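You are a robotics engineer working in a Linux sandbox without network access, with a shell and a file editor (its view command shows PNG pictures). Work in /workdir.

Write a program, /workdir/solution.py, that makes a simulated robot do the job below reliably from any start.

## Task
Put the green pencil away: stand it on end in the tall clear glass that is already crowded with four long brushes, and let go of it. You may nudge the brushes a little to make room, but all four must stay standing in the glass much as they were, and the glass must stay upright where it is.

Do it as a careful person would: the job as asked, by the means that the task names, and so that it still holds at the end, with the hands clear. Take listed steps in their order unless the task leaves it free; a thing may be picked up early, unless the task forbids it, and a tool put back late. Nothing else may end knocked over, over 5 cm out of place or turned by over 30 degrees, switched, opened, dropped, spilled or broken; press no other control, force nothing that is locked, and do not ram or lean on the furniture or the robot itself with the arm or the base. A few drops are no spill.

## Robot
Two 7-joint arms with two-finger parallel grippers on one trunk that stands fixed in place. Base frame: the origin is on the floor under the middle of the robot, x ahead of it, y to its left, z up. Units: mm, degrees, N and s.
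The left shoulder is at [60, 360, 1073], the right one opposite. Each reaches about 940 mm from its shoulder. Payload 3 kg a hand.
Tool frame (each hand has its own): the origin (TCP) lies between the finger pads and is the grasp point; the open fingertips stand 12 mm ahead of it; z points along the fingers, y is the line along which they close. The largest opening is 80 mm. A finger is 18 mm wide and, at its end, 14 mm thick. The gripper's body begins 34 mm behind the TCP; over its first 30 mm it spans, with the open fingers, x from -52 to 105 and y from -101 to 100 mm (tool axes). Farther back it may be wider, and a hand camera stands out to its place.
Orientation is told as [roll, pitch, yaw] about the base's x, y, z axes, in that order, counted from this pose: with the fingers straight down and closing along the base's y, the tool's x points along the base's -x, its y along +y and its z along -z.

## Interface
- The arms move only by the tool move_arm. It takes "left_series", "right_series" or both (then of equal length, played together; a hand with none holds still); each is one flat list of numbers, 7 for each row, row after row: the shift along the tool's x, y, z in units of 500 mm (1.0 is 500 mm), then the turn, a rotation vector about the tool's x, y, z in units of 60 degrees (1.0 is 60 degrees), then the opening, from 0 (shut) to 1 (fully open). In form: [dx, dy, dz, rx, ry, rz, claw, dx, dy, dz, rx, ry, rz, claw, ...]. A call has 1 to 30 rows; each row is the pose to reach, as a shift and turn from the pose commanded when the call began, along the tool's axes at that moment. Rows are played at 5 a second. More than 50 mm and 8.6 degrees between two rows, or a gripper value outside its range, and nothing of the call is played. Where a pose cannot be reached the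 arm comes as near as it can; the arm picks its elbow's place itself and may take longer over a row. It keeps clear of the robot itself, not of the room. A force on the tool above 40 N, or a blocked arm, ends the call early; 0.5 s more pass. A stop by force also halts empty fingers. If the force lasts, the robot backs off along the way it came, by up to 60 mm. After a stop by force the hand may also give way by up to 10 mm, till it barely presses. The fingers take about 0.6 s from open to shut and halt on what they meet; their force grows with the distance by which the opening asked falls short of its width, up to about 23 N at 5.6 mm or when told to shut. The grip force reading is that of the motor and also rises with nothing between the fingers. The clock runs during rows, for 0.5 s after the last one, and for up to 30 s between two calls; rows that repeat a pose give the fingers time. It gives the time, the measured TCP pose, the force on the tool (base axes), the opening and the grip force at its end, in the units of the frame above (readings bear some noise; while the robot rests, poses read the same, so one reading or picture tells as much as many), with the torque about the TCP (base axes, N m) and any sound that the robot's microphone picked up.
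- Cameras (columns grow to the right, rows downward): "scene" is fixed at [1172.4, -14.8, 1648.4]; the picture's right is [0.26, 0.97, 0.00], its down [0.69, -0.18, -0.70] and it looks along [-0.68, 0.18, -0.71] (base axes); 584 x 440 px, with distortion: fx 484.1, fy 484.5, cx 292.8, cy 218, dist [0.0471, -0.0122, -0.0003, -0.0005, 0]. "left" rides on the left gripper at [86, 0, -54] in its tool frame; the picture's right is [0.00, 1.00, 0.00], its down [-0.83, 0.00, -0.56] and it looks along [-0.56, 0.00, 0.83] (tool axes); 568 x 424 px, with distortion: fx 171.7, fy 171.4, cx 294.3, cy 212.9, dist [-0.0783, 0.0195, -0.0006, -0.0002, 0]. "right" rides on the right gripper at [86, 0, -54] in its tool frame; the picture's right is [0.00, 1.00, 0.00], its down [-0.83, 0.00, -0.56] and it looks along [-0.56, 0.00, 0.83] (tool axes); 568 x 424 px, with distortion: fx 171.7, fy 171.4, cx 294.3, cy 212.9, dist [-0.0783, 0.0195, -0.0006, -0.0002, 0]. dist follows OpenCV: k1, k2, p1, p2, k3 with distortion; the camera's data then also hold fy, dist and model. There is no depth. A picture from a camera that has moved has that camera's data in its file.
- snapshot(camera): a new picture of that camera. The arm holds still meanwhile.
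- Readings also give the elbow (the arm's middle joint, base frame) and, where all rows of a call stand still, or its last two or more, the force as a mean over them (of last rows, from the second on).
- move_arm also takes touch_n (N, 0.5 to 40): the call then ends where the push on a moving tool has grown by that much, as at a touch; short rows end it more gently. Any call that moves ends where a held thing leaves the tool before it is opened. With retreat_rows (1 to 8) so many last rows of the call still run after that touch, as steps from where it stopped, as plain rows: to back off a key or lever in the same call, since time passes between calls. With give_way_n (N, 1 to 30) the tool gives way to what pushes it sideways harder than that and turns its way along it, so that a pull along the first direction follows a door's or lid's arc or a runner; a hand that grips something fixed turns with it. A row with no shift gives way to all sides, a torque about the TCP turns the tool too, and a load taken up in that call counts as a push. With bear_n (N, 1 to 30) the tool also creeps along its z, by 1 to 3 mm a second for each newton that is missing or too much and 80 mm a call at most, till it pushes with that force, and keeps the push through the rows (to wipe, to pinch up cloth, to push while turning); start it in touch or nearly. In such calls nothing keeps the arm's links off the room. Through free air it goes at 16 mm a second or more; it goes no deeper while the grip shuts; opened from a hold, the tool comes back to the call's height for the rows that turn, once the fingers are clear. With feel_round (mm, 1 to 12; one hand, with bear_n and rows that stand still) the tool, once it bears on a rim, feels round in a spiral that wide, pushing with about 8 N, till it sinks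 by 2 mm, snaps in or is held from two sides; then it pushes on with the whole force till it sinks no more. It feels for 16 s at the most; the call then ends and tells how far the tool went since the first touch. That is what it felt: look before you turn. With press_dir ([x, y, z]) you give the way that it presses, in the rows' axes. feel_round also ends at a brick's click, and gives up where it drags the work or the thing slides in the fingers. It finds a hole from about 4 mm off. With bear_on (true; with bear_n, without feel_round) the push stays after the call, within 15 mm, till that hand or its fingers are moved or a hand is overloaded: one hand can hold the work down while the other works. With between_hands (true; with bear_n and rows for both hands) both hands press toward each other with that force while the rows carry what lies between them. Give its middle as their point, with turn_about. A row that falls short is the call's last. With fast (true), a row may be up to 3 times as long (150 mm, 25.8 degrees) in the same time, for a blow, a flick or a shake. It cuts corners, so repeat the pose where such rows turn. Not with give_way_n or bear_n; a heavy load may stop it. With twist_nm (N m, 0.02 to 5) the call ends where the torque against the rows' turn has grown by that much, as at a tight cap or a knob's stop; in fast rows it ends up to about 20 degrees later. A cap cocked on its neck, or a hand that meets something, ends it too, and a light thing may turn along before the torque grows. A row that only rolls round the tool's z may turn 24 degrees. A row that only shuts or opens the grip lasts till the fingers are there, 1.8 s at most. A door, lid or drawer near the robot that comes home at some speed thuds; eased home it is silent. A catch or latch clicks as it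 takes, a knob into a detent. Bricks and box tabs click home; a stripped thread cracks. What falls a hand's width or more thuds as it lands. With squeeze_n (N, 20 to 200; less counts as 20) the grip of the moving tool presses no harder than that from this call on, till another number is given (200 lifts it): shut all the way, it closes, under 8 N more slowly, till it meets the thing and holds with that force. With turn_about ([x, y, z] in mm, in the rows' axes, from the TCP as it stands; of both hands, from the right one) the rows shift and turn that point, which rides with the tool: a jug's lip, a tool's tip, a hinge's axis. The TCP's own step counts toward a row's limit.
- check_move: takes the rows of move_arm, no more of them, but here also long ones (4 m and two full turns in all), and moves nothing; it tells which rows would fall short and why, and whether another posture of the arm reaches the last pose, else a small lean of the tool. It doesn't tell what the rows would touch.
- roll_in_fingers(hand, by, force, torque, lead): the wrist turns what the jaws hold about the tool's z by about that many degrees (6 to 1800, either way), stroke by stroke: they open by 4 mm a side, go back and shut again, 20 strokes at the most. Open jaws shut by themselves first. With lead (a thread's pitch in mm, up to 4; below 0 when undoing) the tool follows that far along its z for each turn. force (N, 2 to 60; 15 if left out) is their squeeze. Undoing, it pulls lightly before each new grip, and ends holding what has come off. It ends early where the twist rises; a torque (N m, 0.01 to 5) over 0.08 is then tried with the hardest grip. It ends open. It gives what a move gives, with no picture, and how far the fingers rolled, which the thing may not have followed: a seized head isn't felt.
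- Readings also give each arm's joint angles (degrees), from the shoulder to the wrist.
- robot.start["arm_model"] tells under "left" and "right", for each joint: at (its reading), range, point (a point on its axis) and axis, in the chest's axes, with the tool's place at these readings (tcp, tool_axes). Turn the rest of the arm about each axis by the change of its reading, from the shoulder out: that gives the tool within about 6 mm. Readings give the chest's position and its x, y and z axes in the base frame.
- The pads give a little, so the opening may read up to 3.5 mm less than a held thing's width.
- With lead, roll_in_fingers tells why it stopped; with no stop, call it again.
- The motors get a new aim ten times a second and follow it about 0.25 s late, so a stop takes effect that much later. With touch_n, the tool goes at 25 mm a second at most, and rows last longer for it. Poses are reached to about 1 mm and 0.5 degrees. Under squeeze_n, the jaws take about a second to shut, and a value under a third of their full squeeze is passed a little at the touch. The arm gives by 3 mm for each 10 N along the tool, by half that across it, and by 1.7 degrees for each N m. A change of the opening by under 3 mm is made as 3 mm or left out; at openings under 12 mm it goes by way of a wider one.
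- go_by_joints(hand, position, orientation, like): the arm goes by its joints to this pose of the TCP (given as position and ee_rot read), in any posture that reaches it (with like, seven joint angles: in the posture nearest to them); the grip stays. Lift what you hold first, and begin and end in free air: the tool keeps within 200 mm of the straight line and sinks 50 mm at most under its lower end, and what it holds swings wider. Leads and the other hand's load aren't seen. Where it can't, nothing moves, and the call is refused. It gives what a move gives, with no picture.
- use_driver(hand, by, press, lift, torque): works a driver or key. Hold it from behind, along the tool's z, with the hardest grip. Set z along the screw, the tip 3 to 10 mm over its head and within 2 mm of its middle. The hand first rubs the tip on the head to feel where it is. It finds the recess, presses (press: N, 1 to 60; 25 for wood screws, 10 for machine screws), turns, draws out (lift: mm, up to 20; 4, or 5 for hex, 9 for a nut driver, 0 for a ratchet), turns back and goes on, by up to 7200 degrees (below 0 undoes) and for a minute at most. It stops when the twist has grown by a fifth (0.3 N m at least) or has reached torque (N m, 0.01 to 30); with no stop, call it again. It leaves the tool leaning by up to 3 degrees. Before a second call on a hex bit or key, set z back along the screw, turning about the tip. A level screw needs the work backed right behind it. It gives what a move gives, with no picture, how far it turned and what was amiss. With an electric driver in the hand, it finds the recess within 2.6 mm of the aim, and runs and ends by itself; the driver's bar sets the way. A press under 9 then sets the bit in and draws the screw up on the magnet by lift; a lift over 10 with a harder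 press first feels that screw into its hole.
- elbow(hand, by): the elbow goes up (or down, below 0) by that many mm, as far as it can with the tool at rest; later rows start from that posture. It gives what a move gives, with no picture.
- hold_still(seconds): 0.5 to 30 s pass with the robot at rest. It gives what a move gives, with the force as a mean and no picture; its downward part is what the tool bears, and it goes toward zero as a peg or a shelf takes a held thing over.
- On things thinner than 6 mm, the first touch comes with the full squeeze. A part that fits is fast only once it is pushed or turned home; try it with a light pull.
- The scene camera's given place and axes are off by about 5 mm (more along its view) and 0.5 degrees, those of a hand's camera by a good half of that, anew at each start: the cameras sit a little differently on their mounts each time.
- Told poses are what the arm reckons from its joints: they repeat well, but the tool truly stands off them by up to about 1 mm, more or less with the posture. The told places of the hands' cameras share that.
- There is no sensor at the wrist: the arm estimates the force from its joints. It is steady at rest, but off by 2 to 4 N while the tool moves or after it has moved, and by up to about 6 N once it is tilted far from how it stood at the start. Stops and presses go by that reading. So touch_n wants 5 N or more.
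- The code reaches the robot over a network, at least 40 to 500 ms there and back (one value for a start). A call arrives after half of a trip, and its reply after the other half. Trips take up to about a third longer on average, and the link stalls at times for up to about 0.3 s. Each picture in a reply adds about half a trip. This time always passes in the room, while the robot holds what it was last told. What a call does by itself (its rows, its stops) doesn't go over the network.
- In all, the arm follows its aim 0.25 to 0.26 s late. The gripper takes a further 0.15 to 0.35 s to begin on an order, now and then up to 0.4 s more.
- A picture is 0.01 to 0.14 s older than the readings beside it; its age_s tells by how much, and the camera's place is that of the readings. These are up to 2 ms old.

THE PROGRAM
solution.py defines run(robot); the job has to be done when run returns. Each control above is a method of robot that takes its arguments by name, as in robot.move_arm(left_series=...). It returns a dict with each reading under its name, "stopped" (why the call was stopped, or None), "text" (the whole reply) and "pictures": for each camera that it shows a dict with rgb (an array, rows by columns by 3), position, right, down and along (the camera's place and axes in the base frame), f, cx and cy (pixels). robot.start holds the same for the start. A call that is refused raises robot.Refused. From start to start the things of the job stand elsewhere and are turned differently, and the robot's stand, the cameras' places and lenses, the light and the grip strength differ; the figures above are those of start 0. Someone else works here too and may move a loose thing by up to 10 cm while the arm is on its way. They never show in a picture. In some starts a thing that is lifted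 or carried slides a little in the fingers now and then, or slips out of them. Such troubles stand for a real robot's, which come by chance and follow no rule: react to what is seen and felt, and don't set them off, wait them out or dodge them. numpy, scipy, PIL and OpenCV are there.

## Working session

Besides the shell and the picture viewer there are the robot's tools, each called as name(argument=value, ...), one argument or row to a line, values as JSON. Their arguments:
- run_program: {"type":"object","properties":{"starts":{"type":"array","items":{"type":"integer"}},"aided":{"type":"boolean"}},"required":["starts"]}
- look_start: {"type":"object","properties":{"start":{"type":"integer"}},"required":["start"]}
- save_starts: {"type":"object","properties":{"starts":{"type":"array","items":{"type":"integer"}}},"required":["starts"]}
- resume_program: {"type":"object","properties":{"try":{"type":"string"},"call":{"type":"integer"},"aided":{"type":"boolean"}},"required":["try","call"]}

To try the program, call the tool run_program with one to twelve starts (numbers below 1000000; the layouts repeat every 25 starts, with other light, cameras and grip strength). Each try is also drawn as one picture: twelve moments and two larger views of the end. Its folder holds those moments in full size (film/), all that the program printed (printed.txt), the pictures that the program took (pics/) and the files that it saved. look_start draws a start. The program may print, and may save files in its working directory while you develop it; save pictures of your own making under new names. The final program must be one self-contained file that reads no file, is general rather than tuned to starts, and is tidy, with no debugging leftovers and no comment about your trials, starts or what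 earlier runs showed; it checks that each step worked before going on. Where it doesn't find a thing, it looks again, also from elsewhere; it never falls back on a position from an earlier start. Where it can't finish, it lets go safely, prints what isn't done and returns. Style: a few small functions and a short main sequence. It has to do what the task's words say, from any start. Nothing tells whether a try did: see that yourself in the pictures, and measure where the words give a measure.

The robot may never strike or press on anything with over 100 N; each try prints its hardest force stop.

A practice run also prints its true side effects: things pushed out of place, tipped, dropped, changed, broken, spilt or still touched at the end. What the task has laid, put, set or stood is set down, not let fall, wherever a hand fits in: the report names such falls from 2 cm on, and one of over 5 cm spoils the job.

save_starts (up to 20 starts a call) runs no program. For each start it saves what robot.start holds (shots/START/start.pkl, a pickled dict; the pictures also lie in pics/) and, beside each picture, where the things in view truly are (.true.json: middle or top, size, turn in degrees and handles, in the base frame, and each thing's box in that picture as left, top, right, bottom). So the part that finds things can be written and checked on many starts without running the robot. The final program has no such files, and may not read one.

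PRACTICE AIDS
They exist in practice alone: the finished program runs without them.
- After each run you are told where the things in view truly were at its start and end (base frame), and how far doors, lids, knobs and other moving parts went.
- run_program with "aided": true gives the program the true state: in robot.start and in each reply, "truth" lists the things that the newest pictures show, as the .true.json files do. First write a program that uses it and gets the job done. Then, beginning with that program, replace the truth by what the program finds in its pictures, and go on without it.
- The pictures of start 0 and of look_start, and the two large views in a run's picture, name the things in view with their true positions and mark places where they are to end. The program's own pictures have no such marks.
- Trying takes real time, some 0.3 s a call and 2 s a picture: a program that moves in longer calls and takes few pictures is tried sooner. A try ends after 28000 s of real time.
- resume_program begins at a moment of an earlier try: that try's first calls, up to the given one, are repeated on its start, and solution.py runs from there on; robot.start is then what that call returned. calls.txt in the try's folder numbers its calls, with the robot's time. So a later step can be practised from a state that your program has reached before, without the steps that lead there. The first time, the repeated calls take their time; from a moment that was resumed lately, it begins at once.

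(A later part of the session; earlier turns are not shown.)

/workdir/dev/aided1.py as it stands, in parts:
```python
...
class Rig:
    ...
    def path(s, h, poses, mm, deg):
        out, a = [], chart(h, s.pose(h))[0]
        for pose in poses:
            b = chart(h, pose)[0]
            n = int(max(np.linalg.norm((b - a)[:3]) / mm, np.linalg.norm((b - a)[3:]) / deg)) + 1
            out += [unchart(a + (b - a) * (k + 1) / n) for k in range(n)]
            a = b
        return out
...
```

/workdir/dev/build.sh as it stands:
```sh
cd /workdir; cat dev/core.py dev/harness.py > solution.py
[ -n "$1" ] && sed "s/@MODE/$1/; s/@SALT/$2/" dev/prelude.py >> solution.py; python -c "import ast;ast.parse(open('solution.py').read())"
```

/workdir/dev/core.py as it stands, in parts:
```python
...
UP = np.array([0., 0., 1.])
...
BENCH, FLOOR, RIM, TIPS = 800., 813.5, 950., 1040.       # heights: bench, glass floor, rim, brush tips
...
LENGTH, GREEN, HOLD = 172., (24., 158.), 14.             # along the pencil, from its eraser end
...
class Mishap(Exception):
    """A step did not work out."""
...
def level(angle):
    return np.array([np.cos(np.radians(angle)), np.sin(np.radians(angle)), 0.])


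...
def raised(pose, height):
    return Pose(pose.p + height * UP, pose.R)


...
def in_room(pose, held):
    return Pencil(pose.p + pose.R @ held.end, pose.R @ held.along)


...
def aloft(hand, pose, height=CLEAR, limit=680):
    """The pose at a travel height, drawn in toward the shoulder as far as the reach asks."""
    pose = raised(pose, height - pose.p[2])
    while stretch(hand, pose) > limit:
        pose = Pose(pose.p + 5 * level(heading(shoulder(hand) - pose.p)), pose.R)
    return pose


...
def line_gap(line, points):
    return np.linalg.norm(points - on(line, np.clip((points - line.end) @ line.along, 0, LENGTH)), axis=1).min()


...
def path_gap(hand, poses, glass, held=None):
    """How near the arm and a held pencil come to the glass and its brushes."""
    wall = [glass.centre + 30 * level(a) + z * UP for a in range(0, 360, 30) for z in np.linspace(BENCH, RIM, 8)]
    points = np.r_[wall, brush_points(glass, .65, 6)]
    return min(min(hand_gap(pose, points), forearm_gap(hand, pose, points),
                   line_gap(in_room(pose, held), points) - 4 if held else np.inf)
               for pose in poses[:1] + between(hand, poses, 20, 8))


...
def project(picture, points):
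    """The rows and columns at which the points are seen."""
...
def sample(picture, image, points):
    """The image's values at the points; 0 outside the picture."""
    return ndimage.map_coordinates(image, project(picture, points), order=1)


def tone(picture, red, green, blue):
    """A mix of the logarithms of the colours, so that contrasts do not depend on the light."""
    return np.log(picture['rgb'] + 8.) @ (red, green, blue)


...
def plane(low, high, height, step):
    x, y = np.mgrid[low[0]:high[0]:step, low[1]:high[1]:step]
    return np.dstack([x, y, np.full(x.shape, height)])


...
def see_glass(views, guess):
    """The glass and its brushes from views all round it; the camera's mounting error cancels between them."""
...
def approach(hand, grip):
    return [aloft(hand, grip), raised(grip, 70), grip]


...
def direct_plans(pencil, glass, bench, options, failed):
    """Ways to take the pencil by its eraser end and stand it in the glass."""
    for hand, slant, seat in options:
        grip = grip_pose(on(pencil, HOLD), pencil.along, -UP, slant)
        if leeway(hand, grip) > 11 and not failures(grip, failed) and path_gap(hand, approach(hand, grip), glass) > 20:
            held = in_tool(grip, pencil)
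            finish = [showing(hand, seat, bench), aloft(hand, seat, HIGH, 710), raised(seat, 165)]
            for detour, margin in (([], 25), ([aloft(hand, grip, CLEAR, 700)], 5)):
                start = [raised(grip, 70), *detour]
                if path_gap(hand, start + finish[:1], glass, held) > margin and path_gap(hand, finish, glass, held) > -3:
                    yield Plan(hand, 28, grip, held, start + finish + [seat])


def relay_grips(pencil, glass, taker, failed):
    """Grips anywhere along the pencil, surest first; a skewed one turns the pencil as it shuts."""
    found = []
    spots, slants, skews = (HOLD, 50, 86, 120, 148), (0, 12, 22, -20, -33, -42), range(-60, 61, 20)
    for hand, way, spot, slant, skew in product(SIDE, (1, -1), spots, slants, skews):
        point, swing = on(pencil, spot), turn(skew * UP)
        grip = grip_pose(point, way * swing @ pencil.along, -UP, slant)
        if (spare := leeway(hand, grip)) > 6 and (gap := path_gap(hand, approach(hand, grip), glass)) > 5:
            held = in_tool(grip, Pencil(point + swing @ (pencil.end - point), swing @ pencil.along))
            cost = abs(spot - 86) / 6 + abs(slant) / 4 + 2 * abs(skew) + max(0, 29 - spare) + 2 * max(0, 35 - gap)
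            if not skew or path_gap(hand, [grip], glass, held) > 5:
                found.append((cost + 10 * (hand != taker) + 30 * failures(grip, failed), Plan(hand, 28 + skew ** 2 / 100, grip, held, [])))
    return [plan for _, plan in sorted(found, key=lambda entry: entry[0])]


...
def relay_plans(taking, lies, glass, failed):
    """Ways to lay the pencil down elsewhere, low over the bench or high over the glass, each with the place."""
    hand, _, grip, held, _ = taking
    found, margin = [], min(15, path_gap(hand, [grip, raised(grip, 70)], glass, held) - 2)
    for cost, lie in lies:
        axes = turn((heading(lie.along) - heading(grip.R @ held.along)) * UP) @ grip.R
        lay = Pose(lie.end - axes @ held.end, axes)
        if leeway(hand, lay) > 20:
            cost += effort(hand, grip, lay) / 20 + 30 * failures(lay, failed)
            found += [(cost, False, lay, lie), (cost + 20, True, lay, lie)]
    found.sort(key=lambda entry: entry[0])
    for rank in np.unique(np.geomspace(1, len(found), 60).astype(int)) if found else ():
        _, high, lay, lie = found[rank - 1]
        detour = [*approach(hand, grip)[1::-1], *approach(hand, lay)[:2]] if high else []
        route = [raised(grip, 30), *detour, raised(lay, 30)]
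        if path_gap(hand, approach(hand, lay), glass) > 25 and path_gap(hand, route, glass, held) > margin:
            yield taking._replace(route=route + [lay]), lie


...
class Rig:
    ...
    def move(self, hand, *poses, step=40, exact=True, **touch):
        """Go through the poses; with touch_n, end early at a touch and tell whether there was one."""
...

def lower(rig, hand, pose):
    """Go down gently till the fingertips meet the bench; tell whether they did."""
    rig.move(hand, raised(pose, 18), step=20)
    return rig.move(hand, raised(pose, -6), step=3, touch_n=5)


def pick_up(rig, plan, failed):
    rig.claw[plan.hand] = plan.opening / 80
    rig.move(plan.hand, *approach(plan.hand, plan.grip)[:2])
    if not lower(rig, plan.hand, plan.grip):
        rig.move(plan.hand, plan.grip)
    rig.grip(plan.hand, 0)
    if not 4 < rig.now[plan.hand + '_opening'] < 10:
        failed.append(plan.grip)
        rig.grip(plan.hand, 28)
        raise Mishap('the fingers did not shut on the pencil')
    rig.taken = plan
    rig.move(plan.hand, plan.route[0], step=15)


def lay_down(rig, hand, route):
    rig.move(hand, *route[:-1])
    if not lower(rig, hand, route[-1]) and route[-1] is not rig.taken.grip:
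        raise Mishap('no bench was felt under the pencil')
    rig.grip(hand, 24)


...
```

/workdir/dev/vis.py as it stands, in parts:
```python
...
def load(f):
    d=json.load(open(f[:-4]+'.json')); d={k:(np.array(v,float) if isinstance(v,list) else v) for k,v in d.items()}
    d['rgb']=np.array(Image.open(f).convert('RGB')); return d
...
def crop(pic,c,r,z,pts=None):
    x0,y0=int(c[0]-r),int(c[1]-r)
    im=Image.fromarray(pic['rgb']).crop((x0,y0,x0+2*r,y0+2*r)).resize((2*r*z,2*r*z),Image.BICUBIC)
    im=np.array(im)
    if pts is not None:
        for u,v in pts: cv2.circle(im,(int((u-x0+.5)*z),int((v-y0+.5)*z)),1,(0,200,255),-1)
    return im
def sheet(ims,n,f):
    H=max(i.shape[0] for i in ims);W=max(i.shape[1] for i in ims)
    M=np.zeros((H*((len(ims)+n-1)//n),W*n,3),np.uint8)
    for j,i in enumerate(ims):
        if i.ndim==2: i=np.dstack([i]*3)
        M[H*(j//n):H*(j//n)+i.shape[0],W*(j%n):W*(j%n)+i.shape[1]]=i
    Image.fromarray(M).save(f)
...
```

```bash
cd /workdir && python - <<'E'
s=open('dev/core.py').read()
def sub(a,b,count=1):
    global s
    assert s.count(a)>=1,a
    s=s.replace(a,b,count)
def between(a,b,new):
    global s
    i=s.index(a); j=s.index(b,i); s=s[:i]+new+s[j:]
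sub("line_gap(in_room(pose, held), points) - 4 if held","line_gap(in_room(pose, held), points) if held")
sub("path_gap(hand, finish, glass, held) > -3","path_gap(hand, finish, glass, held) > 1")
sub("(HOLD, 50, 86, 120, 148)","(8, 30, 60, 86, 120, 152)")
sub("glass)) > 5:\n            held","glass)) > .5:\n            held")
sub("if not skew or path_gap(hand, [grip], glass, held) > 5:","if not skew or line_gap(in_room(grip, held), glass.centre[None] + BENCH * UP) > 38:")
sub("+ 2 * max(0, 35 - gap)","+ max(0, 35 - gap) ** 2 / 10")
sub("min(15, path_gap(hand, [grip, raised(grip, 70)], glass, held) - 2)","min(15, .7 * path_gap(hand, approach(hand, grip), glass, held))")
between("def pick_up","def lay_down",'''def pick_up(rig, plan, failed):
    hand, grip = plan.hand, plan.grip
    failed.append(grip)                                  # till the pencil is in the fingers
    rig.claw[hand] = plan.opening / 80
    rig.move(hand, aloft(hand, grip))
    if rig.move(hand, raised(grip, 70), raised(grip, 18), touch_n=12):
        raise Mishap('something is in the way of the hand')
    if not lower(rig, hand, grip):
        rig.move(hand, grip)
    rig.grip(hand, 0)
    if not 4 < rig.now[hand + '_opening'] < 10:
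        rig.grip(hand, 28)
        raise Mishap('the fingers did not shut on the pencil')
    failed.pop()
    rig.taken = plan
    rig.move(hand, plan.route[0], step=15)


''')
between("def lower","def pick_up",'''def lower(rig, hand, pose):
    """Go down gently till the fingertips meet the bench; tell whether they did."""
    return rig.move(hand, raised(pose, -6), step=3, touch_n=5)


''')
sub("    rig.move(hand, *route[:-1])\n","    rig.move(hand, *route[:-1], raised(route[-1], 18))\n")
open('dev/core.py','w').write(s)
E
sh dev/build.sh skew 1; python dev/margins.py 009 013 014 015 016 017 018 > dev/m.txt; grep -c . dev/m.txt; python - <<'E'
import re,numpy as np
np.set_printoptions(suppress=True,precision=2,linewidth=200)
I,O,B=[],[],[]
for l in open('/workdir/dev/m.txt'):
    m=re.findall(r'\[([^\]]*)\]',l)
    if len(m)<3: print(l.strip()); continue
    v=np.array(m[2].split(),float); (I if ' IN ' in l else O).append((*v,l.split()[0],l.split()[1])); B.append((np.array(m[1].split(),float)[3:5],np.array(m[0].split(),float).max(),' IN ' in l,l.split()[0]))
print('IN',len(I),sorted(I,key=lambda e:e[1])[:8]); print('OUT',len(O),sorted(O,key=lambda e:-e[1])[:6])
print('4th',[(b[0][0],b[3],b[2]) for b in sorted(B,key=lambda b:b[0][0])[:10]]); print('5th',[(b[0][1],b[3],b[2]) for b in sorted(B,key=lambda b:-b[0][1])[:6]]); print('err',[(b[1],b[3],b[2]) for b in sorted(B,key=lambda b:-b[1])[:10]])
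E
```

```text
247
runs/009_start29/log.pkl 0 no glass
runs/009_start29/log.pkl 9 no glass
runs/009_start29/log.pkl 18 no glass
runs/009_start29/log.pkl 27 no glass
runs/009_start29/log.pkl 36 no glass
runs/009_start29/log.pkl 45 no glass
runs/009_start29/log.pkl 54 no glass
runs/009_start29/log.pkl 63 no glass
runs/009_start29/log.pkl 72 no glass
runs/009_start29/log.pkl 81 no glass
runs/009_start29/log.pkl 90 no glass
runs/009_start29/log.pkl 99 no glass
runs/009_start29/log.pkl 108 no glass
runs/009_start29/log.pkl 117 no glass
runs/009_start29/log.pkl 126 no glass
runs/009_start29/log.pkl 135 no glass
runs/009_start29/log.pkl 144 no glass
runs/009_start29/log.pkl 153 no glass
runs/009_start29/log.pkl 162 no glass
runs/013_start29/log.pkl 0 no glass
runs/013_start29/log.pkl 9 no glass
runs/013_start29/log.pkl 18 no glass
runs/015_start29/log.pkl 0 no glass
runs/015_start29/log.pkl 9 no glass
runs/015_start29/log.pkl 18 no glass
runs/017_start58/log.pkl 15 no glass
runs/017_start58/log.pkl 18 no glass
IN 40 [(np.float64(0.0), np.float64(0.0), np.float64(0.17), '013_start29', '21'), (np.float64(0.03), np.float64(0.01), np.float64(0.17), '015_start29', '21'), (np.float64(0.06), np.float64(0.03), np.float64(0.17), '009_start33', '6'), (np.float64(0.11), np.float64(0.05), np.float64(0.14), '014_start26', '9'), (np.float64(0.11), np.float64(0.06), np.float64(0.19), '017_start58', '24'), (np.float64(0.18), np.float64(0.09), np.float64(0.19), '014_start34', '6'), (np.float64(0.18), np.float64(0.1), np.float64(0.12), '018_start51', '12'), (np.float64(0.22), np.float64(0.11), np.float64(0.13), '014_start27', '6')]
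OUT 180 [(np.float64(0.08), np.float64(0.05), np.float64(0.06), '009_start35', '15'), (np.float64(0.07), np.float64(0.05), np.float64(0.07), '015_start35', '0'), (np.float64(0.07), np.float64(0.04), np.float64(0.08), '014_start35', '3'), (np.float64(0.07), np.float64(0.04), np.float64(0.09), '015_start35', '3'), (np.float64(0.05), np.float64(0.03), np.float64(0.08), '009_start35', '0'), (np.float64(0.04), np.float64(0.03), np.float64(0.04), '009_start35', '3')]
4th [(np.float64(0.32), '009_start37', False), (np.float64(0.33), '013_start37', False), (np.float64(0.38), '009_start37', True), (np.float64(0.39), '009_start25', False), (np.float64(0.39), '013_start25', False), (np.float64(0.4), '009_start25', False), (np.float64(0.4), '013_start25', False), (np.float64(0.4), '013_start25', True), (np.float64(0.41), '009_start25', True), (np.float64(0.41), '013_start37', True)]
5th [(np.float64(0.61), '009_start26', True), (np.float64(0.57), '017_start58', True), (np.float64(0.54), '017_start58', True), (np.float64(0.53), '013_start36', True), (np.float64(0.53), '018_start64', True), (np.float64(0.51), '009_start36', True)]
err [(np.float64(13.36), '009_start29', False), (np.float64(13.36), '009_start29', False), (np.float64(13.36), '009_start29', False), (np.float64(13.36), '009_start29', False), (np.float64(13.36), '009_start29', False), (np.float64(13.36), '013_start29', False), (np.float64(13.36), '015_start29', False), (np.float64(13.36), '015_start29', True), (np.float64(13.1), '009_start26', True), (np.float64(11.85), '009_start30', True)]
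```

run_program(
  starts=[76,78,81,83],
  aided=true,
)

```text
start 76: the program ran to its end; ended at 188 s after 67 calls; force stops 0; side effects: none; picture: runs/019_start76/film.png
truly, at the start (base frame, mm): pencil middle [801.0, -37.0, 804.0], turned 116.0 degrees; tall glass middle [737.0, 202.0, 875.0], turned -31.0 degrees; art brush middle [757.0, 197.0, 926.0], turned -13.0 degrees; art brush middle [757.0, 209.0, 926.0], turned 18.0 degrees; art brush middle [746.0, 222.0, 926.0], turned 66.0 degrees; art brush middle [733.0, 222.0, 924.0], turned 63.0 degrees
truly, at the end (base frame, mm): pencil middle [723.0, 200.0, 898.0], turned -20.0 degrees; tall glass middle [737.0, 202.0, 875.0], turned -31.0 degrees; art brush middle [757.0, 197.0, 926.0], turned -13.0 degrees; art brush middle [757.0, 209.0, 926.0], turned 18.0 degrees; art brush middle [746.0, 222.0, 926.0], turned 66.0 degrees; art brush middle [733.0, 222.0, 924.0], turned 63.0 degrees
find_glass [738.3 203.5] n4 err [1.3 1.5] [0.3s]
find_pencil [801.  -37.2] 116 err -0.2 0.1 0.0 [2.0s]
see_bench 670.0 [0.1s]
PRELUDE skew opening 32 slant -33 to [775.   0.] -90
Trying again: the fingers did not shut on the pencil
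find_glass [738.2 203.5] n4 err [1.2 1.5] [0.3s]
find_pencil [ 762.  -100.4] 116 err 1.4 -0.7 -0.2 [2.1s]
see_bench 670.0 [0.1s]
choose_plan DIRECT right slant 10 o28 n5 to [729. 187.] way -5 checks 2 [0.6s]
see_sag -1.3806865308547003 inhand [ 0.6  0.4 -0.3] sag -0.1 [0.1s]
find_glass [738.3 203.5] n4 err [1.3 1.5] [0.2s]
Done: the pencil stands in the glass, and the brushes are as they were.

start 78: the program ran to its end; ended at 192 s after 82 calls; force stops 0; side effects: none; picture: runs/019_start78/film.png
truly, at the start (base frame, mm): pencil middle [758.0, -169.0, 804.0], turned -56.0 degrees; tall glass middle [758.0, 225.0, 875.0], turned -80.0 degrees; art brush middle [768.0, 206.0, 926.0], turned -62.0 degrees; art brush middle [777.0, 214.0, 926.0], turned -30.0 degrees; art brush middle [779.0, 232.0, 926.0], turned 18.0 degrees; art brush middle [770.0, 241.0, 924.0], turned 14.0 degrees
truly, at the end (base frame, mm): pencil middle [748.0, 236.0, 898.0], turned -80.0 degrees; tall glass middle [758.0, 225.0, 875.0], turned -80.0 degrees; art brush middle [768.0, 206.0, 926.0], turned -62.0 degrees; art brush middle [777.0, 214.0, 926.0], turned -30.0 degrees; art brush middle [779.0, 232.0, 926.0], turned 17.0 degrees; art brush middle [770.0, 241.0, 924.0], turned 14.0 degrees
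truly, parts that move: engraver emergency stop slides from 0 (shut) to 6 (open) mm: 0 at the start, 0 to 0 on the way, 0 at the end; engraver park button slides from 0 (shut) to 3 (open) mm: -0 at the start, -0 to -0 on the way, -0 at the end
find_glass [757.  225.8] n4 err [-1.   0.8] [0.3s]
find_pencil [ 758.7 -168.7] -55 err 0.2 0.7 0.5 [2.0s]
see_bench 670.0 [0.1s]
PRELUDE skew opening 32 slant -20 to [775. -50.] -75
find_glass [757.2 225.8] n4 err [-0.8  0.8] [0.3s]
find_pencil [774.2 -48.3] -75 err -0.2 -1.8 -0.4 [2.0s]
see_bench 670.0 [0.1s]
choose_plan DIRECT left slant 10 o28 n5 to [738. 225.] way -59 checks 14 [0.5s]
see_sag 2.715090202696896 inhand [ 0.6 -0.3  4.5] sag 3.5 [0.1s]
find_glass [757.2 225.7] n4 err [-0.8  0.7] [0.3s]
Done: the pencil stands in the glass, and the brushes are as they were.

start 81: the program ran to its end; ended at 356 s after 121 calls; force stops 0; side effects: none; picture: runs/019_start81/film.png
truly, at the start (base frame, mm): pencil middle [780.0, -80.0, 804.0], turned -141.0 degrees; tall glass middle [784.0, 171.0, 875.0], turned -89.0 degrees; art brush middle [791.0, 151.0, 926.0], turned -71.0 degrees; art brush middle [801.0, 157.0, 926.0], turned -40.0 degrees; art brush middle [806.0, 174.0, 926.0], turned 8.0 degrees; art brush middle [798.0, 185.0, 924.0], turned 5.0 degrees
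truly, at the end (base frame, mm): pencil middle [775.0, 154.0, 899.0], turned 85.0 degrees; tall glass middle [784.0, 171.0, 875.0], turned -89.0 degrees; art brush middle [791.0, 151.0, 926.0], turned -71.0 degrees; art brush middle [801.0, 157.0, 926.0], turned -40.0 degrees; art brush middle [806.0, 174.0, 926.0], turned 8.0 degrees; art brush middle [798.0, 185.0, 924.0], turned 5.0 degrees
truly, parts that move: engraver emergency stop slides from 0 (shut) to 6 (open) mm: 0 at the start, 0 to 0 on the way, 0 at the end
find_glass [784.8 170.5] n4 err [ 0.8 -0.5] [0.3s]
find_pencil [780.9 -80.3] -141 err -0.5 0.8 0.4 [1.9s]
see_bench 670.0 [0.1s]
PRELUDE skew opening 44 slant -33 to [ 725. -100.] 90
Trying again: the fingers did not shut on the pencil
find_glass [785.  170.7] n4 err [ 1.  -0.3] [0.3s]
find_pencil [835.3 -65.5] -155 err -0.0 0.5 -0.4 [2.0s]
see_bench 670.0 [0.1s]
choose_plan RELAY right slant 22 o28 n3 to [725. -50.] way 90 checks 4 [1.5s]
Trying again: the pencil has slipped out of the fingers
find_glass [784.8 170.7] n4 err [ 0.8 -0.3] [0.3s]
find_pencil [767.8 -58.4] -118 err -0.0 0.9 -0.3 [2.0s]
see_bench 670.0 [0.1s]
choose_plan RELAY right slant 0 o28 n3 to [725. -50.] way 0 checks 3 [2.2s]
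Trying again: the pencil has slipped out of the fingers
find_glass [784.7 170.7] n4 err [ 0.7 -0.3] [0.3s]
find_pencil [726.3 -50.2] -90 err 0.2 0.3 -0.0 [2.0s]
see_bench 670.0 [0.1s]
choose_plan DIRECT left slant 0 o28 n6 to [766. 169.] way -60 checks 1 [0.6s]
see_sag 8.960575341023711 inhand [ 0.2 -0.1 11.6] sag 8.9 [0.1s]
find_glass [784.7 170.5] n4 err [ 0.7 -0.5] [0.3s]
Done: the pencil stands in the glass, and the brushes are as they were.

start 83: the program ran to its end; ended at 596 s after 232 calls; force stops 0; side effects: none; picture: runs/019_start83/film.png
truly, at the start (base frame, mm): pencil middle [668.0, -166.0, 804.0], turned 131.0 degrees; tall glass middle [810.0, 282.0, 875.0], turned 36.0 degrees; art brush middle [822.0, 299.0, 926.0], turned 54.0 degrees; art brush middle [811.0, 303.0, 926.0], turned 86.0 degrees; art brush middle [795.0, 298.0, 926.0], turned 134.0 degrees; art brush middle [790.0, 286.0, 924.0], turned 131.0 degrees; eraser middle [750.0, -299.0, 806.0], turned -90.0 degrees
truly, at the end (base frame, mm): pencil middle [829.0, 285.0, 900.0], turned -156.0 degrees; tall glass middle [810.0, 282.0, 875.0], turned 36.0 degrees; art brush middle [822.0, 299.0, 926.0], turned 54.0 degrees; art brush middle [811.0, 303.0, 926.0], turned 86.0 degrees; art brush middle [795.0, 298.0, 926.0], turned 134.0 degrees; art brush middle [790.0, 286.0, 924.0], turned 130.0 degrees
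truly, parts that move: engraver emergency stop slides from 0 (shut) to 6 (open) mm: 0 at the start, 0 to 0 on the way, 0 at the end; engraver hood turns from 0 (shut) to 135 (open) degrees: -0 at the start, -0 to -0 on the way, -0 at the end; engraver park button slides from 0 (shut) to 3 (open) mm: -0 at the start, -0 to -0 on the way, -0 at the end; engraver start button slides from 0 (shut) to 3 (open) mm: -0 at the start, -0 to -0 on the way, -0 at the end; engraver power switch turns from -12 (shut) to 12 (open) degrees: -12 at the start, -12 to -12 on the way, -12 at the end
find_glass [810.2 281.5] n4 err [ 0.2 -0.5] [0.3s]
find_pencil [ 667.6 -166.5] 131 err -0.1 0.6 0.1 [2.0s]
see_bench 615.0 [0.1s]
PRELUDE skew opening 44 slant -20 to [750.  50.] -120
Trying again: the fingers did not shut on the pencil
find_glass [810.  281.5] n4 err [ 0.  -0.5] [0.3s]
find_pencil [ 663.1 -177.6] 158 err 0.6 0.9 0.2 [2.0s]
see_bench 615.0 [0.1s]
choose_plan RELAY left slant 12 o28 n3 to [750.  50.] way 60 checks 4 [3.1s]
Trying again: the pencil has slipped out of the fingers
find_glass [810.  281.7] n4 err [ 0.  -0.3] [0.3s]
find_pencil [750.2  51.6] -120 err 0.3 0.4 -0.6 [2.1s]
see_bench 615.0 [0.1s]
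choose_plan DIRECT left slant 10 o28 n5 to [823. 269.] way 67 checks 1 [0.4s]
Trying again: the pencil has slipped out of the fingers
find_glass [810.  281.7] n4 err [ 0.  -0.3] [0.3s]
find_pencil [751.5  51. ] -120 err 0.6 1.0 -0.1 [2.0s]
see_bench 620.0 [0.1s]
choose_plan DIRECT left slant 10 o28 n5 to [823. 269.] way 67 checks 1 [0.4s]
Trying again: the pencil has slipped out of the fingers
find_glass [810.2 281.5] n4 err [ 0.2 -0.5] [0.3s]
find_pencil [858.8  22.2] -173 err -2.6 1.2 -0.9 [2.1s]
see_bench 620.0 [0.1s]
choose_plan RELAY left slant -42 o28 n3 to [750.  50.] way 60 checks 3 [1.5s]
find_glass [809.8 281.7] n4 err [-0.2 -0.3] [0.3s]
find_pencil [749.4  48.3] -120 err 0.4 0.7 -0.1 [2.0s]
see_bench 620.0 [0.1s]
choose_plan DIRECT left slant 10 o28 n5 to [823. 269.] way 67 checks 1 [0.4s]
see_sag 3.453859418541158 inhand [0.2 0.  6.1] sag 4.5 [0.2s]
find_glass [810.3 281.5] n4 err [ 0.3 -0.5] [0.3s]
find_pencil None [20.3s]
Not done: the pencil was found neither on the bench nor in the glass.
```

```bash
cd /workdir && for s in 76 78 81 83; do grep -m1 -A6 PRELUDE runs/019_start$s/trace.txt | grep -E "^(lower|grip)" | cut -c1-150; echo; done
cat > dev/final_views.py <<'E'
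import sys,pickle; sys.path.insert(0,'dev')
from core import *
import vis
ims=[]
for r in sys.argv[1:]:
    L=pickle.load(open(f'runs/{r}/log.pkl','rb'))
    G=[e for e in L if 'find_glass' in e['name'] and e['cam']!='scene'][-3:]; S=[e for e in L if e['cam']=='scene'][-1]
    g=[t for t in G[-1]['truth'] if t['name']=='tall glass'][0]; c=np.array([*g['centre'][:2],900.])
    for e in G+[S]:
        ims.append(vis.crop(e['pic'],vis.project(e['pic'],c),50,3))
vis.sheet(ims,4,'dev/out.png')
E
python dev/final_views.py 019_start83 014_start26 015_start29 014_start34
```

```text
lower right [801.5 -37.4 814.7] err [ 0.5 -0.2  5.7] [ 26  66   4  57 -45  55 -83] F [0.5, 0.6, 0.9] open 32.1 t 63.6  stopped in row 9 (right hand): 
grip 0 0.0 F [0.7, 0.4, 0.6] [802.2 -36.7 814.9]
grip 28 28.1 F [0.7, 0.3, 0.6] [802.2 -36.7 814.9]

lower right [ 759.2 -169.1  814.6] err [ 0.5 -0.4  6.2] [10 51  2 80 23 53 72] F [0.4, -1.2, -0.1] open 32.3 t 66.9  stopped in row 8 (right hand): th
grip 0 5.4 F [0.1, -1.6, 2.4] [ 759.1 -169.4  815.5]

lower left [780.8 -80.3 815.8] err [-0.1 -0.   6.8] [  31   65    3   62  -40   30 -118] F [0.9, 0.1, 5.0] open 44.0 t 68.5  stopped in row 9 (left ha
grip 0 0.0 F [4.0, 0.4, 10.6] [781.8 -81.5 823. ]
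grip 28 28.0 F [3.4, 0.7, 1.1] [781.9 -81.5 823.3]

lower left [ 667.5 -166.8  815.8] err [-0.1 -0.3  7.4] [  36   59    9   70  -29   37 -128] F [-0.1, -0.7, 0.4] open 44.0 t 63.0  stopped in row 9 (le
grip 0 0.0 F [1.4, 0.1, 9.9] [ 669.4 -166.4  822.1]
grip 28 27.9 F [0.2, 0.5, 0.7] [ 669.4 -166.2  822.4]
```

View /workdir/dev/out.png

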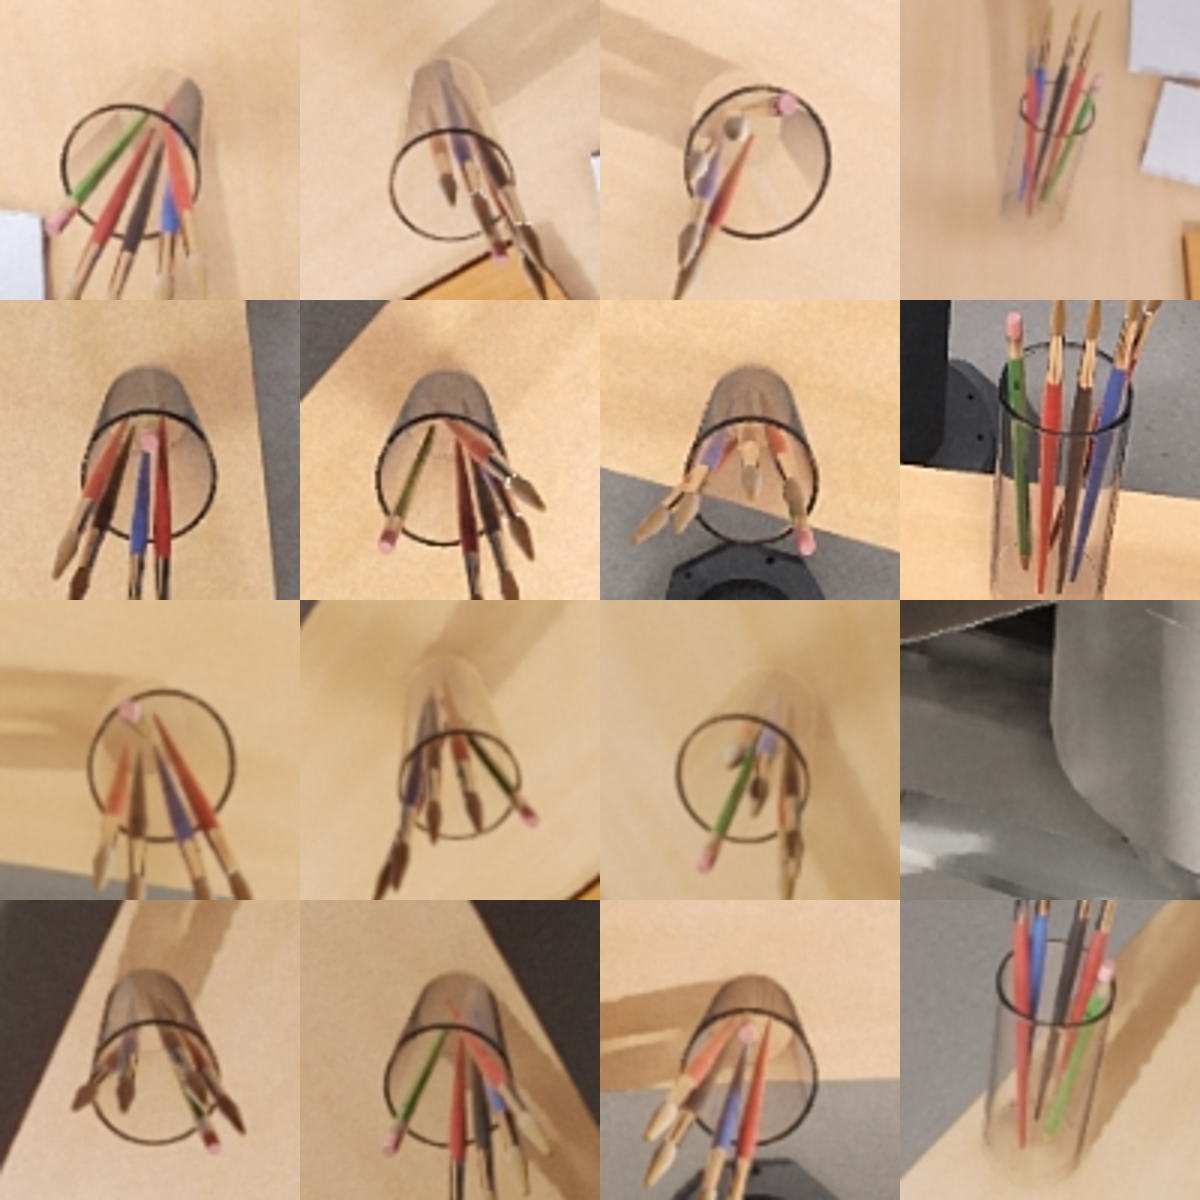

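```bash
cd /workdir && cat > dev/standing.py <<'E'
import sys, glob, pickle, os; os.environ['OMP_NUM_THREADS']='1'
sys.path.insert(0,'dev')
from core import *
from multiprocessing import Pool
def seen_lines(views, images, centre, top, rests):
    feet = [foot for foot in plane((-24, -24), (25, 25), FLOOR, 4).reshape(-1, 3) if np.hypot(*foot[:2]) < 25]
    rests = [r * level(angle) + RIM * UP for r in rests for angle in range(0, 360, 4)]
    lines = centre + np.array([(foot, foot + (rest - foot) * (top - FLOOR) / (RIM - FLOOR)) for foot in feet for rest in rests])
    points = lines[:, :1] + np.linspace(.25, .95, 24)[:, None] * np.diff(lines, axis=1)
    return np.array([sample(view, np.clip(image, 0, 1), points) for view, image in zip(views, images)])
def job(f):
    L=pickle.load(open(f,'rb')); out=[]
    G=[e for e in L if 'find_glass' in e['name'] and e['cam']!='scene']
    for i in range(0,len(G)-2,3):
        views=[e['pic'] for e in G[i:i+3]]; tr=G[i+2]['truth'] or []
        g=[t for t in tr if t['name']=='tall glass']; p=[t for t in tr if t['name']=='pencil']
        if not g or not p: continue
        guess=np.array([*g[0]['centre'][:2],0.]); inside=p[0]['centre'][2]>850
        dist=np.linalg.norm(np.array(p[0]['centre'][:2])-guess[:2])
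        if not inside and dist>200 and i>0: continue
        glass=see_glass(views,guess)
        if not glass: continue
        bench, green = plane(glass.centre - (0, 100, 0), glass.centre + 100, BENCH, 5), []
        for view in glass.views:
            image = ndimage.gaussian_filter(tone(view, -.5, 1, -.5), .7)
            green.append((image - np.median(sample(view, image, bench)) - .03) / .12)
        dark=[ndimage.black_tophat(ndimage.gaussian_filter(tone(v,0,1,0),.5),15)/.6 for v in glass.views]
        a=(glass.views,glass.centre,FLOOR+145,(10,17,23.5))
        g_=seen_lines(a[0],green,*a[1:]).mean(2); d_=seen_lines(a[0],dark,*a[1:]).mean(2)
        sg,sd=np.sort(g_,0),np.sort(d_,0)
        out.append((f.split('/')[1],i,inside,round(dist),[sg[2].max(),sg.mean(0).max(),np.minimum(sg[2],sd[1]).max(),np.minimum(sg[2],sd[0]).max(),np.minimum(sg[2],sd[:2].mean(0)).max(),np.sqrt(sg[2]*sd[:2].mean(0)).max()]))
    return out
with Pool(2) as P: R=sum(P.map(job,sorted(sum((glob.glob(f'runs/{p}_start*/log.pkl') for p in sys.argv[1:]),[]))),[])
for k,n in enumerate(['best','mean','min(best,dmed)','min(best,dmin)','min(best,d2)','geo']):
    I=sorted((r for r in R if r[2]),key=lambda r:r[4][k]); O=sorted((r for r in R if not r[2]),key=lambda r:-r[4][k])
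    print(n,len(I),len(O),'IN',[(r[0][:3]+r[0][-2:],round(float(r[4][k]),2)) for r in I[:4]],'OUT',[(r[0][:3]+r[0][-2:],r[3],round(float(r[4][k]),2)) for r in O[:5]])
E
time python dev/standing.py 009 013 014 015 016 017 018 019
```

```text
best 44 108 IN [('01851', 0.31), ('01838', 0.37), ('01655', 0.41), ('01337', 0.44)] OUT [('01981', 251, 0.51), ('00935', 428, 0.39), ('01535', 428, 0.28), ('01757', 224, 0.22), ('01758', 138, 0.22)]
mean 44 108 IN [('01851', 0.19), ('01838', 0.2), ('01427', 0.24), ('00930', 0.26)] OUT [('01981', 251, 0.17), ('00935', 428, 0.15), ('01535', 428, 0.11), ('01862', 63, 0.1), ('01435', 428, 0.08)]
min(best,dmed) 44 108 IN [('01851', 0.29), ('01838', 0.37), ('01655', 0.41), ('01337', 0.43)] OUT [('01981', 251, 0.46), ('00935', 428, 0.38), ('01535', 428, 0.28), ('01758', 138, 0.22), ('01862', 63, 0.22)]
min(best,dmin) 44 108 IN [('01851', 0.29), ('00937', 0.3), ('01337', 0.3), ('01838', 0.34)] OUT [('00935', 428, 0.32), ('01981', 251, 0.25), ('01758', 138, 0.22), ('01862', 63, 0.22), ('01757', 224, 0.22)]
min(best,d2) 44 108 IN [('01851', 0.29), ('00937', 0.36), ('01838', 0.37), ('01337', 0.39)] OUT [('00935', 428, 0.36), ('01981', 251, 0.33), ('01535', 428, 0.26), ('01758', 138, 0.22), ('01862', 63, 0.22)]
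geo 44 108 IN [('01851', 0.35), ('00937', 0.37), ('01838', 0.39), ('01337', 0.39)] OUT [('01758', 138, 0.39), ('01981', 251, 0.38), ('00935', 428, 0.38), ('01757', 198, 0.36), ('01658', 470, 0.35)]
real	0m57.483s
user	1m40.066s
sys	0m8.750s
```

```bash
cd /workdir && python - <<'E'
s=open('dev/standing.py').read()
i=s.index("        bench, green ="); j=s.index("    return out")
s=s[:i]+'''        a=(glass.views,glass.centre,FLOOR+145,(10,17,23.5)); F=[]
        for mix in ((-.5,1,-.5),(-.7,1,-.3),(-.85,1,-.15)):
            ims=[ndimage.gaussian_filter(tone(v,*mix),.7) for v in glass.views]
            for green in ([(ndimage.white_tophat(im,15)-.06)/.2 for im in ims],[(im-.08)/.2 for im in ims],[np.minimum(ndimage.white_tophat(im,15)-.06,im-.03)/.15 for im in ims]):
                g_=seen_lines(a[0],green,*a[1:]).mean(2); F+=[g_.max(),g_.mean(0).max()]
        out.append((f.split('/')[1],i,inside,round(dist),F))
'''+s[j:]
s=s.replace("['best','mean','min(best,dmed)','min(best,dmin)','min(best,d2)','geo']","[f'{m} {k} {c}' for m in (.5,.7,.85) for k in ('hat','abs','both') for c in ('best','mean')]").replace("I[:4]","I[:3]").replace("O[:5]","O[:3]")
open('dev/standing.py','w').write(s)
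E
time python dev/standing.py 009 013 014 015 016 017 018 019
```

```text
0.5 hat best 44 108 IN [('01655', 0.27), ('00930', 0.33), ('01336', 0.34)] OUT [('01862', 63, 0.82), ('01862', 77, 0.8), ('01535', 428, 0.79)]
0.5 hat mean 44 108 IN [('01337', 0.13), ('00937', 0.14), ('01655', 0.15)] OUT [('01757', 224, 0.44), ('01757', 165, 0.44), ('01757', 198, 0.42)]
0.5 abs best 44 108 IN [('00937', 0.08), ('01337', 0.09), ('01838', 0.13)] OUT [('01981', 251, 0.26), ('00935', 428, 0.16), ('01862', 63, 0.13)]
0.5 abs mean 44 108 IN [('01337', 0.04), ('00937', 0.04), ('01851', 0.07)] OUT [('01981', 251, 0.09), ('01862', 63, 0.06), ('00935', 428, 0.05)]
0.5 both best 44 108 IN [('01337', 0.17), ('01427', 0.19), ('00927', 0.22)] OUT [('01981', 251, 0.58), ('00935', 428, 0.46), ('01535', 428, 0.36)]
0.5 both mean 44 108 IN [('01427', 0.09), ('01337', 0.1), ('00937', 0.1)] OUT [('01981', 251, 0.2), ('00935', 428, 0.16), ('01757', 224, 0.14)]
0.7 hat best 44 108 IN [('00927', 0.46), ('01427', 0.46), ('01655', 0.51)] OUT [('01435', 428, 1.0), ('01535', 428, 1.0), ('00935', 428, 1.0)]
0.7 hat mean 44 108 IN [('01864', 0.2), ('01427', 0.22), ('01330', 0.22)] OUT [('01757', 165, 0.66), ('01757', 198, 0.64), ('01757', 224, 0.64)]
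0.7 abs best 44 108 IN [('00927', 0.0), ('00928', 0.0), ('00930', 0.0)] OUT [('01862', 63, 0.06), ('01862', 77, 0.04), ('00938', 77, 0.01)]
0.7 abs mean 44 108 IN [('00927', 0.0), ('00928', 0.0), ('00930', 0.0)] OUT [('01862', 63, 0.02), ('01862', 77, 0.01), ('00938', 77, 0.0)]
0.7 both best 44 108 IN [('00928', 0.0), ('01337', 0.0), ('00937', 0.0)] OUT [('01862', 63, 0.14), ('01862', 77, 0.12), ('00938', 77, 0.05)]
0.7 both mean 44 108 IN [('00928', 0.0), ('01337', 0.0), ('00937', 0.0)] OUT [('01862', 63, 0.05), ('01862', 77, 0.04), ('00938', 77, 0.02)]
0.85 hat best 44 108 IN [('01864', 0.62), ('01529', 0.69), ('01330', 0.73)] OUT [('00926', 247, 1.0), ('00926', 194, 1.0), ('00935', 428, 1.0)]
0.85 hat mean 44 108 IN [('01864', 0.24), ('01337', 0.29), ('00937', 0.29)] OUT [('01757', 165, 0.84), ('01757', 224, 0.82), ('01757', 198, 0.79)]
0.85 abs best 44 108 IN [('00927', 0.0), ('00928', 0.0), ('00930', 0.0)] OUT [('01862', 63, 0.02), ('01862', 77, 0.02), ('01864', 80, 0.0)]
0.85 abs mean 44 108 IN [('00927', 0.0), ('00928', 0.0), ('00930', 0.0)] OUT [('01862', 63, 0.01), ('01862', 77, 0.01), ('01864', 80, 0.0)]
0.85 both best 44 108 IN [('00927', 0.0), ('00928', 0.0), ('00930', 0.0)] OUT [('01862', 63, 0.07), ('01862', 77, 0.06), ('01864', 80, 0.02)]
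0.85 both mean 44 108 IN [('00927', 0.0), ('00928', 0.0), ('00930', 0.0)] OUT [('01862', 63, 0.02), ('01862', 77, 0.02), ('01864', 80, 0.01)]
real	3m47.698s
user	6m36.821s
sys	0m35.461s
```

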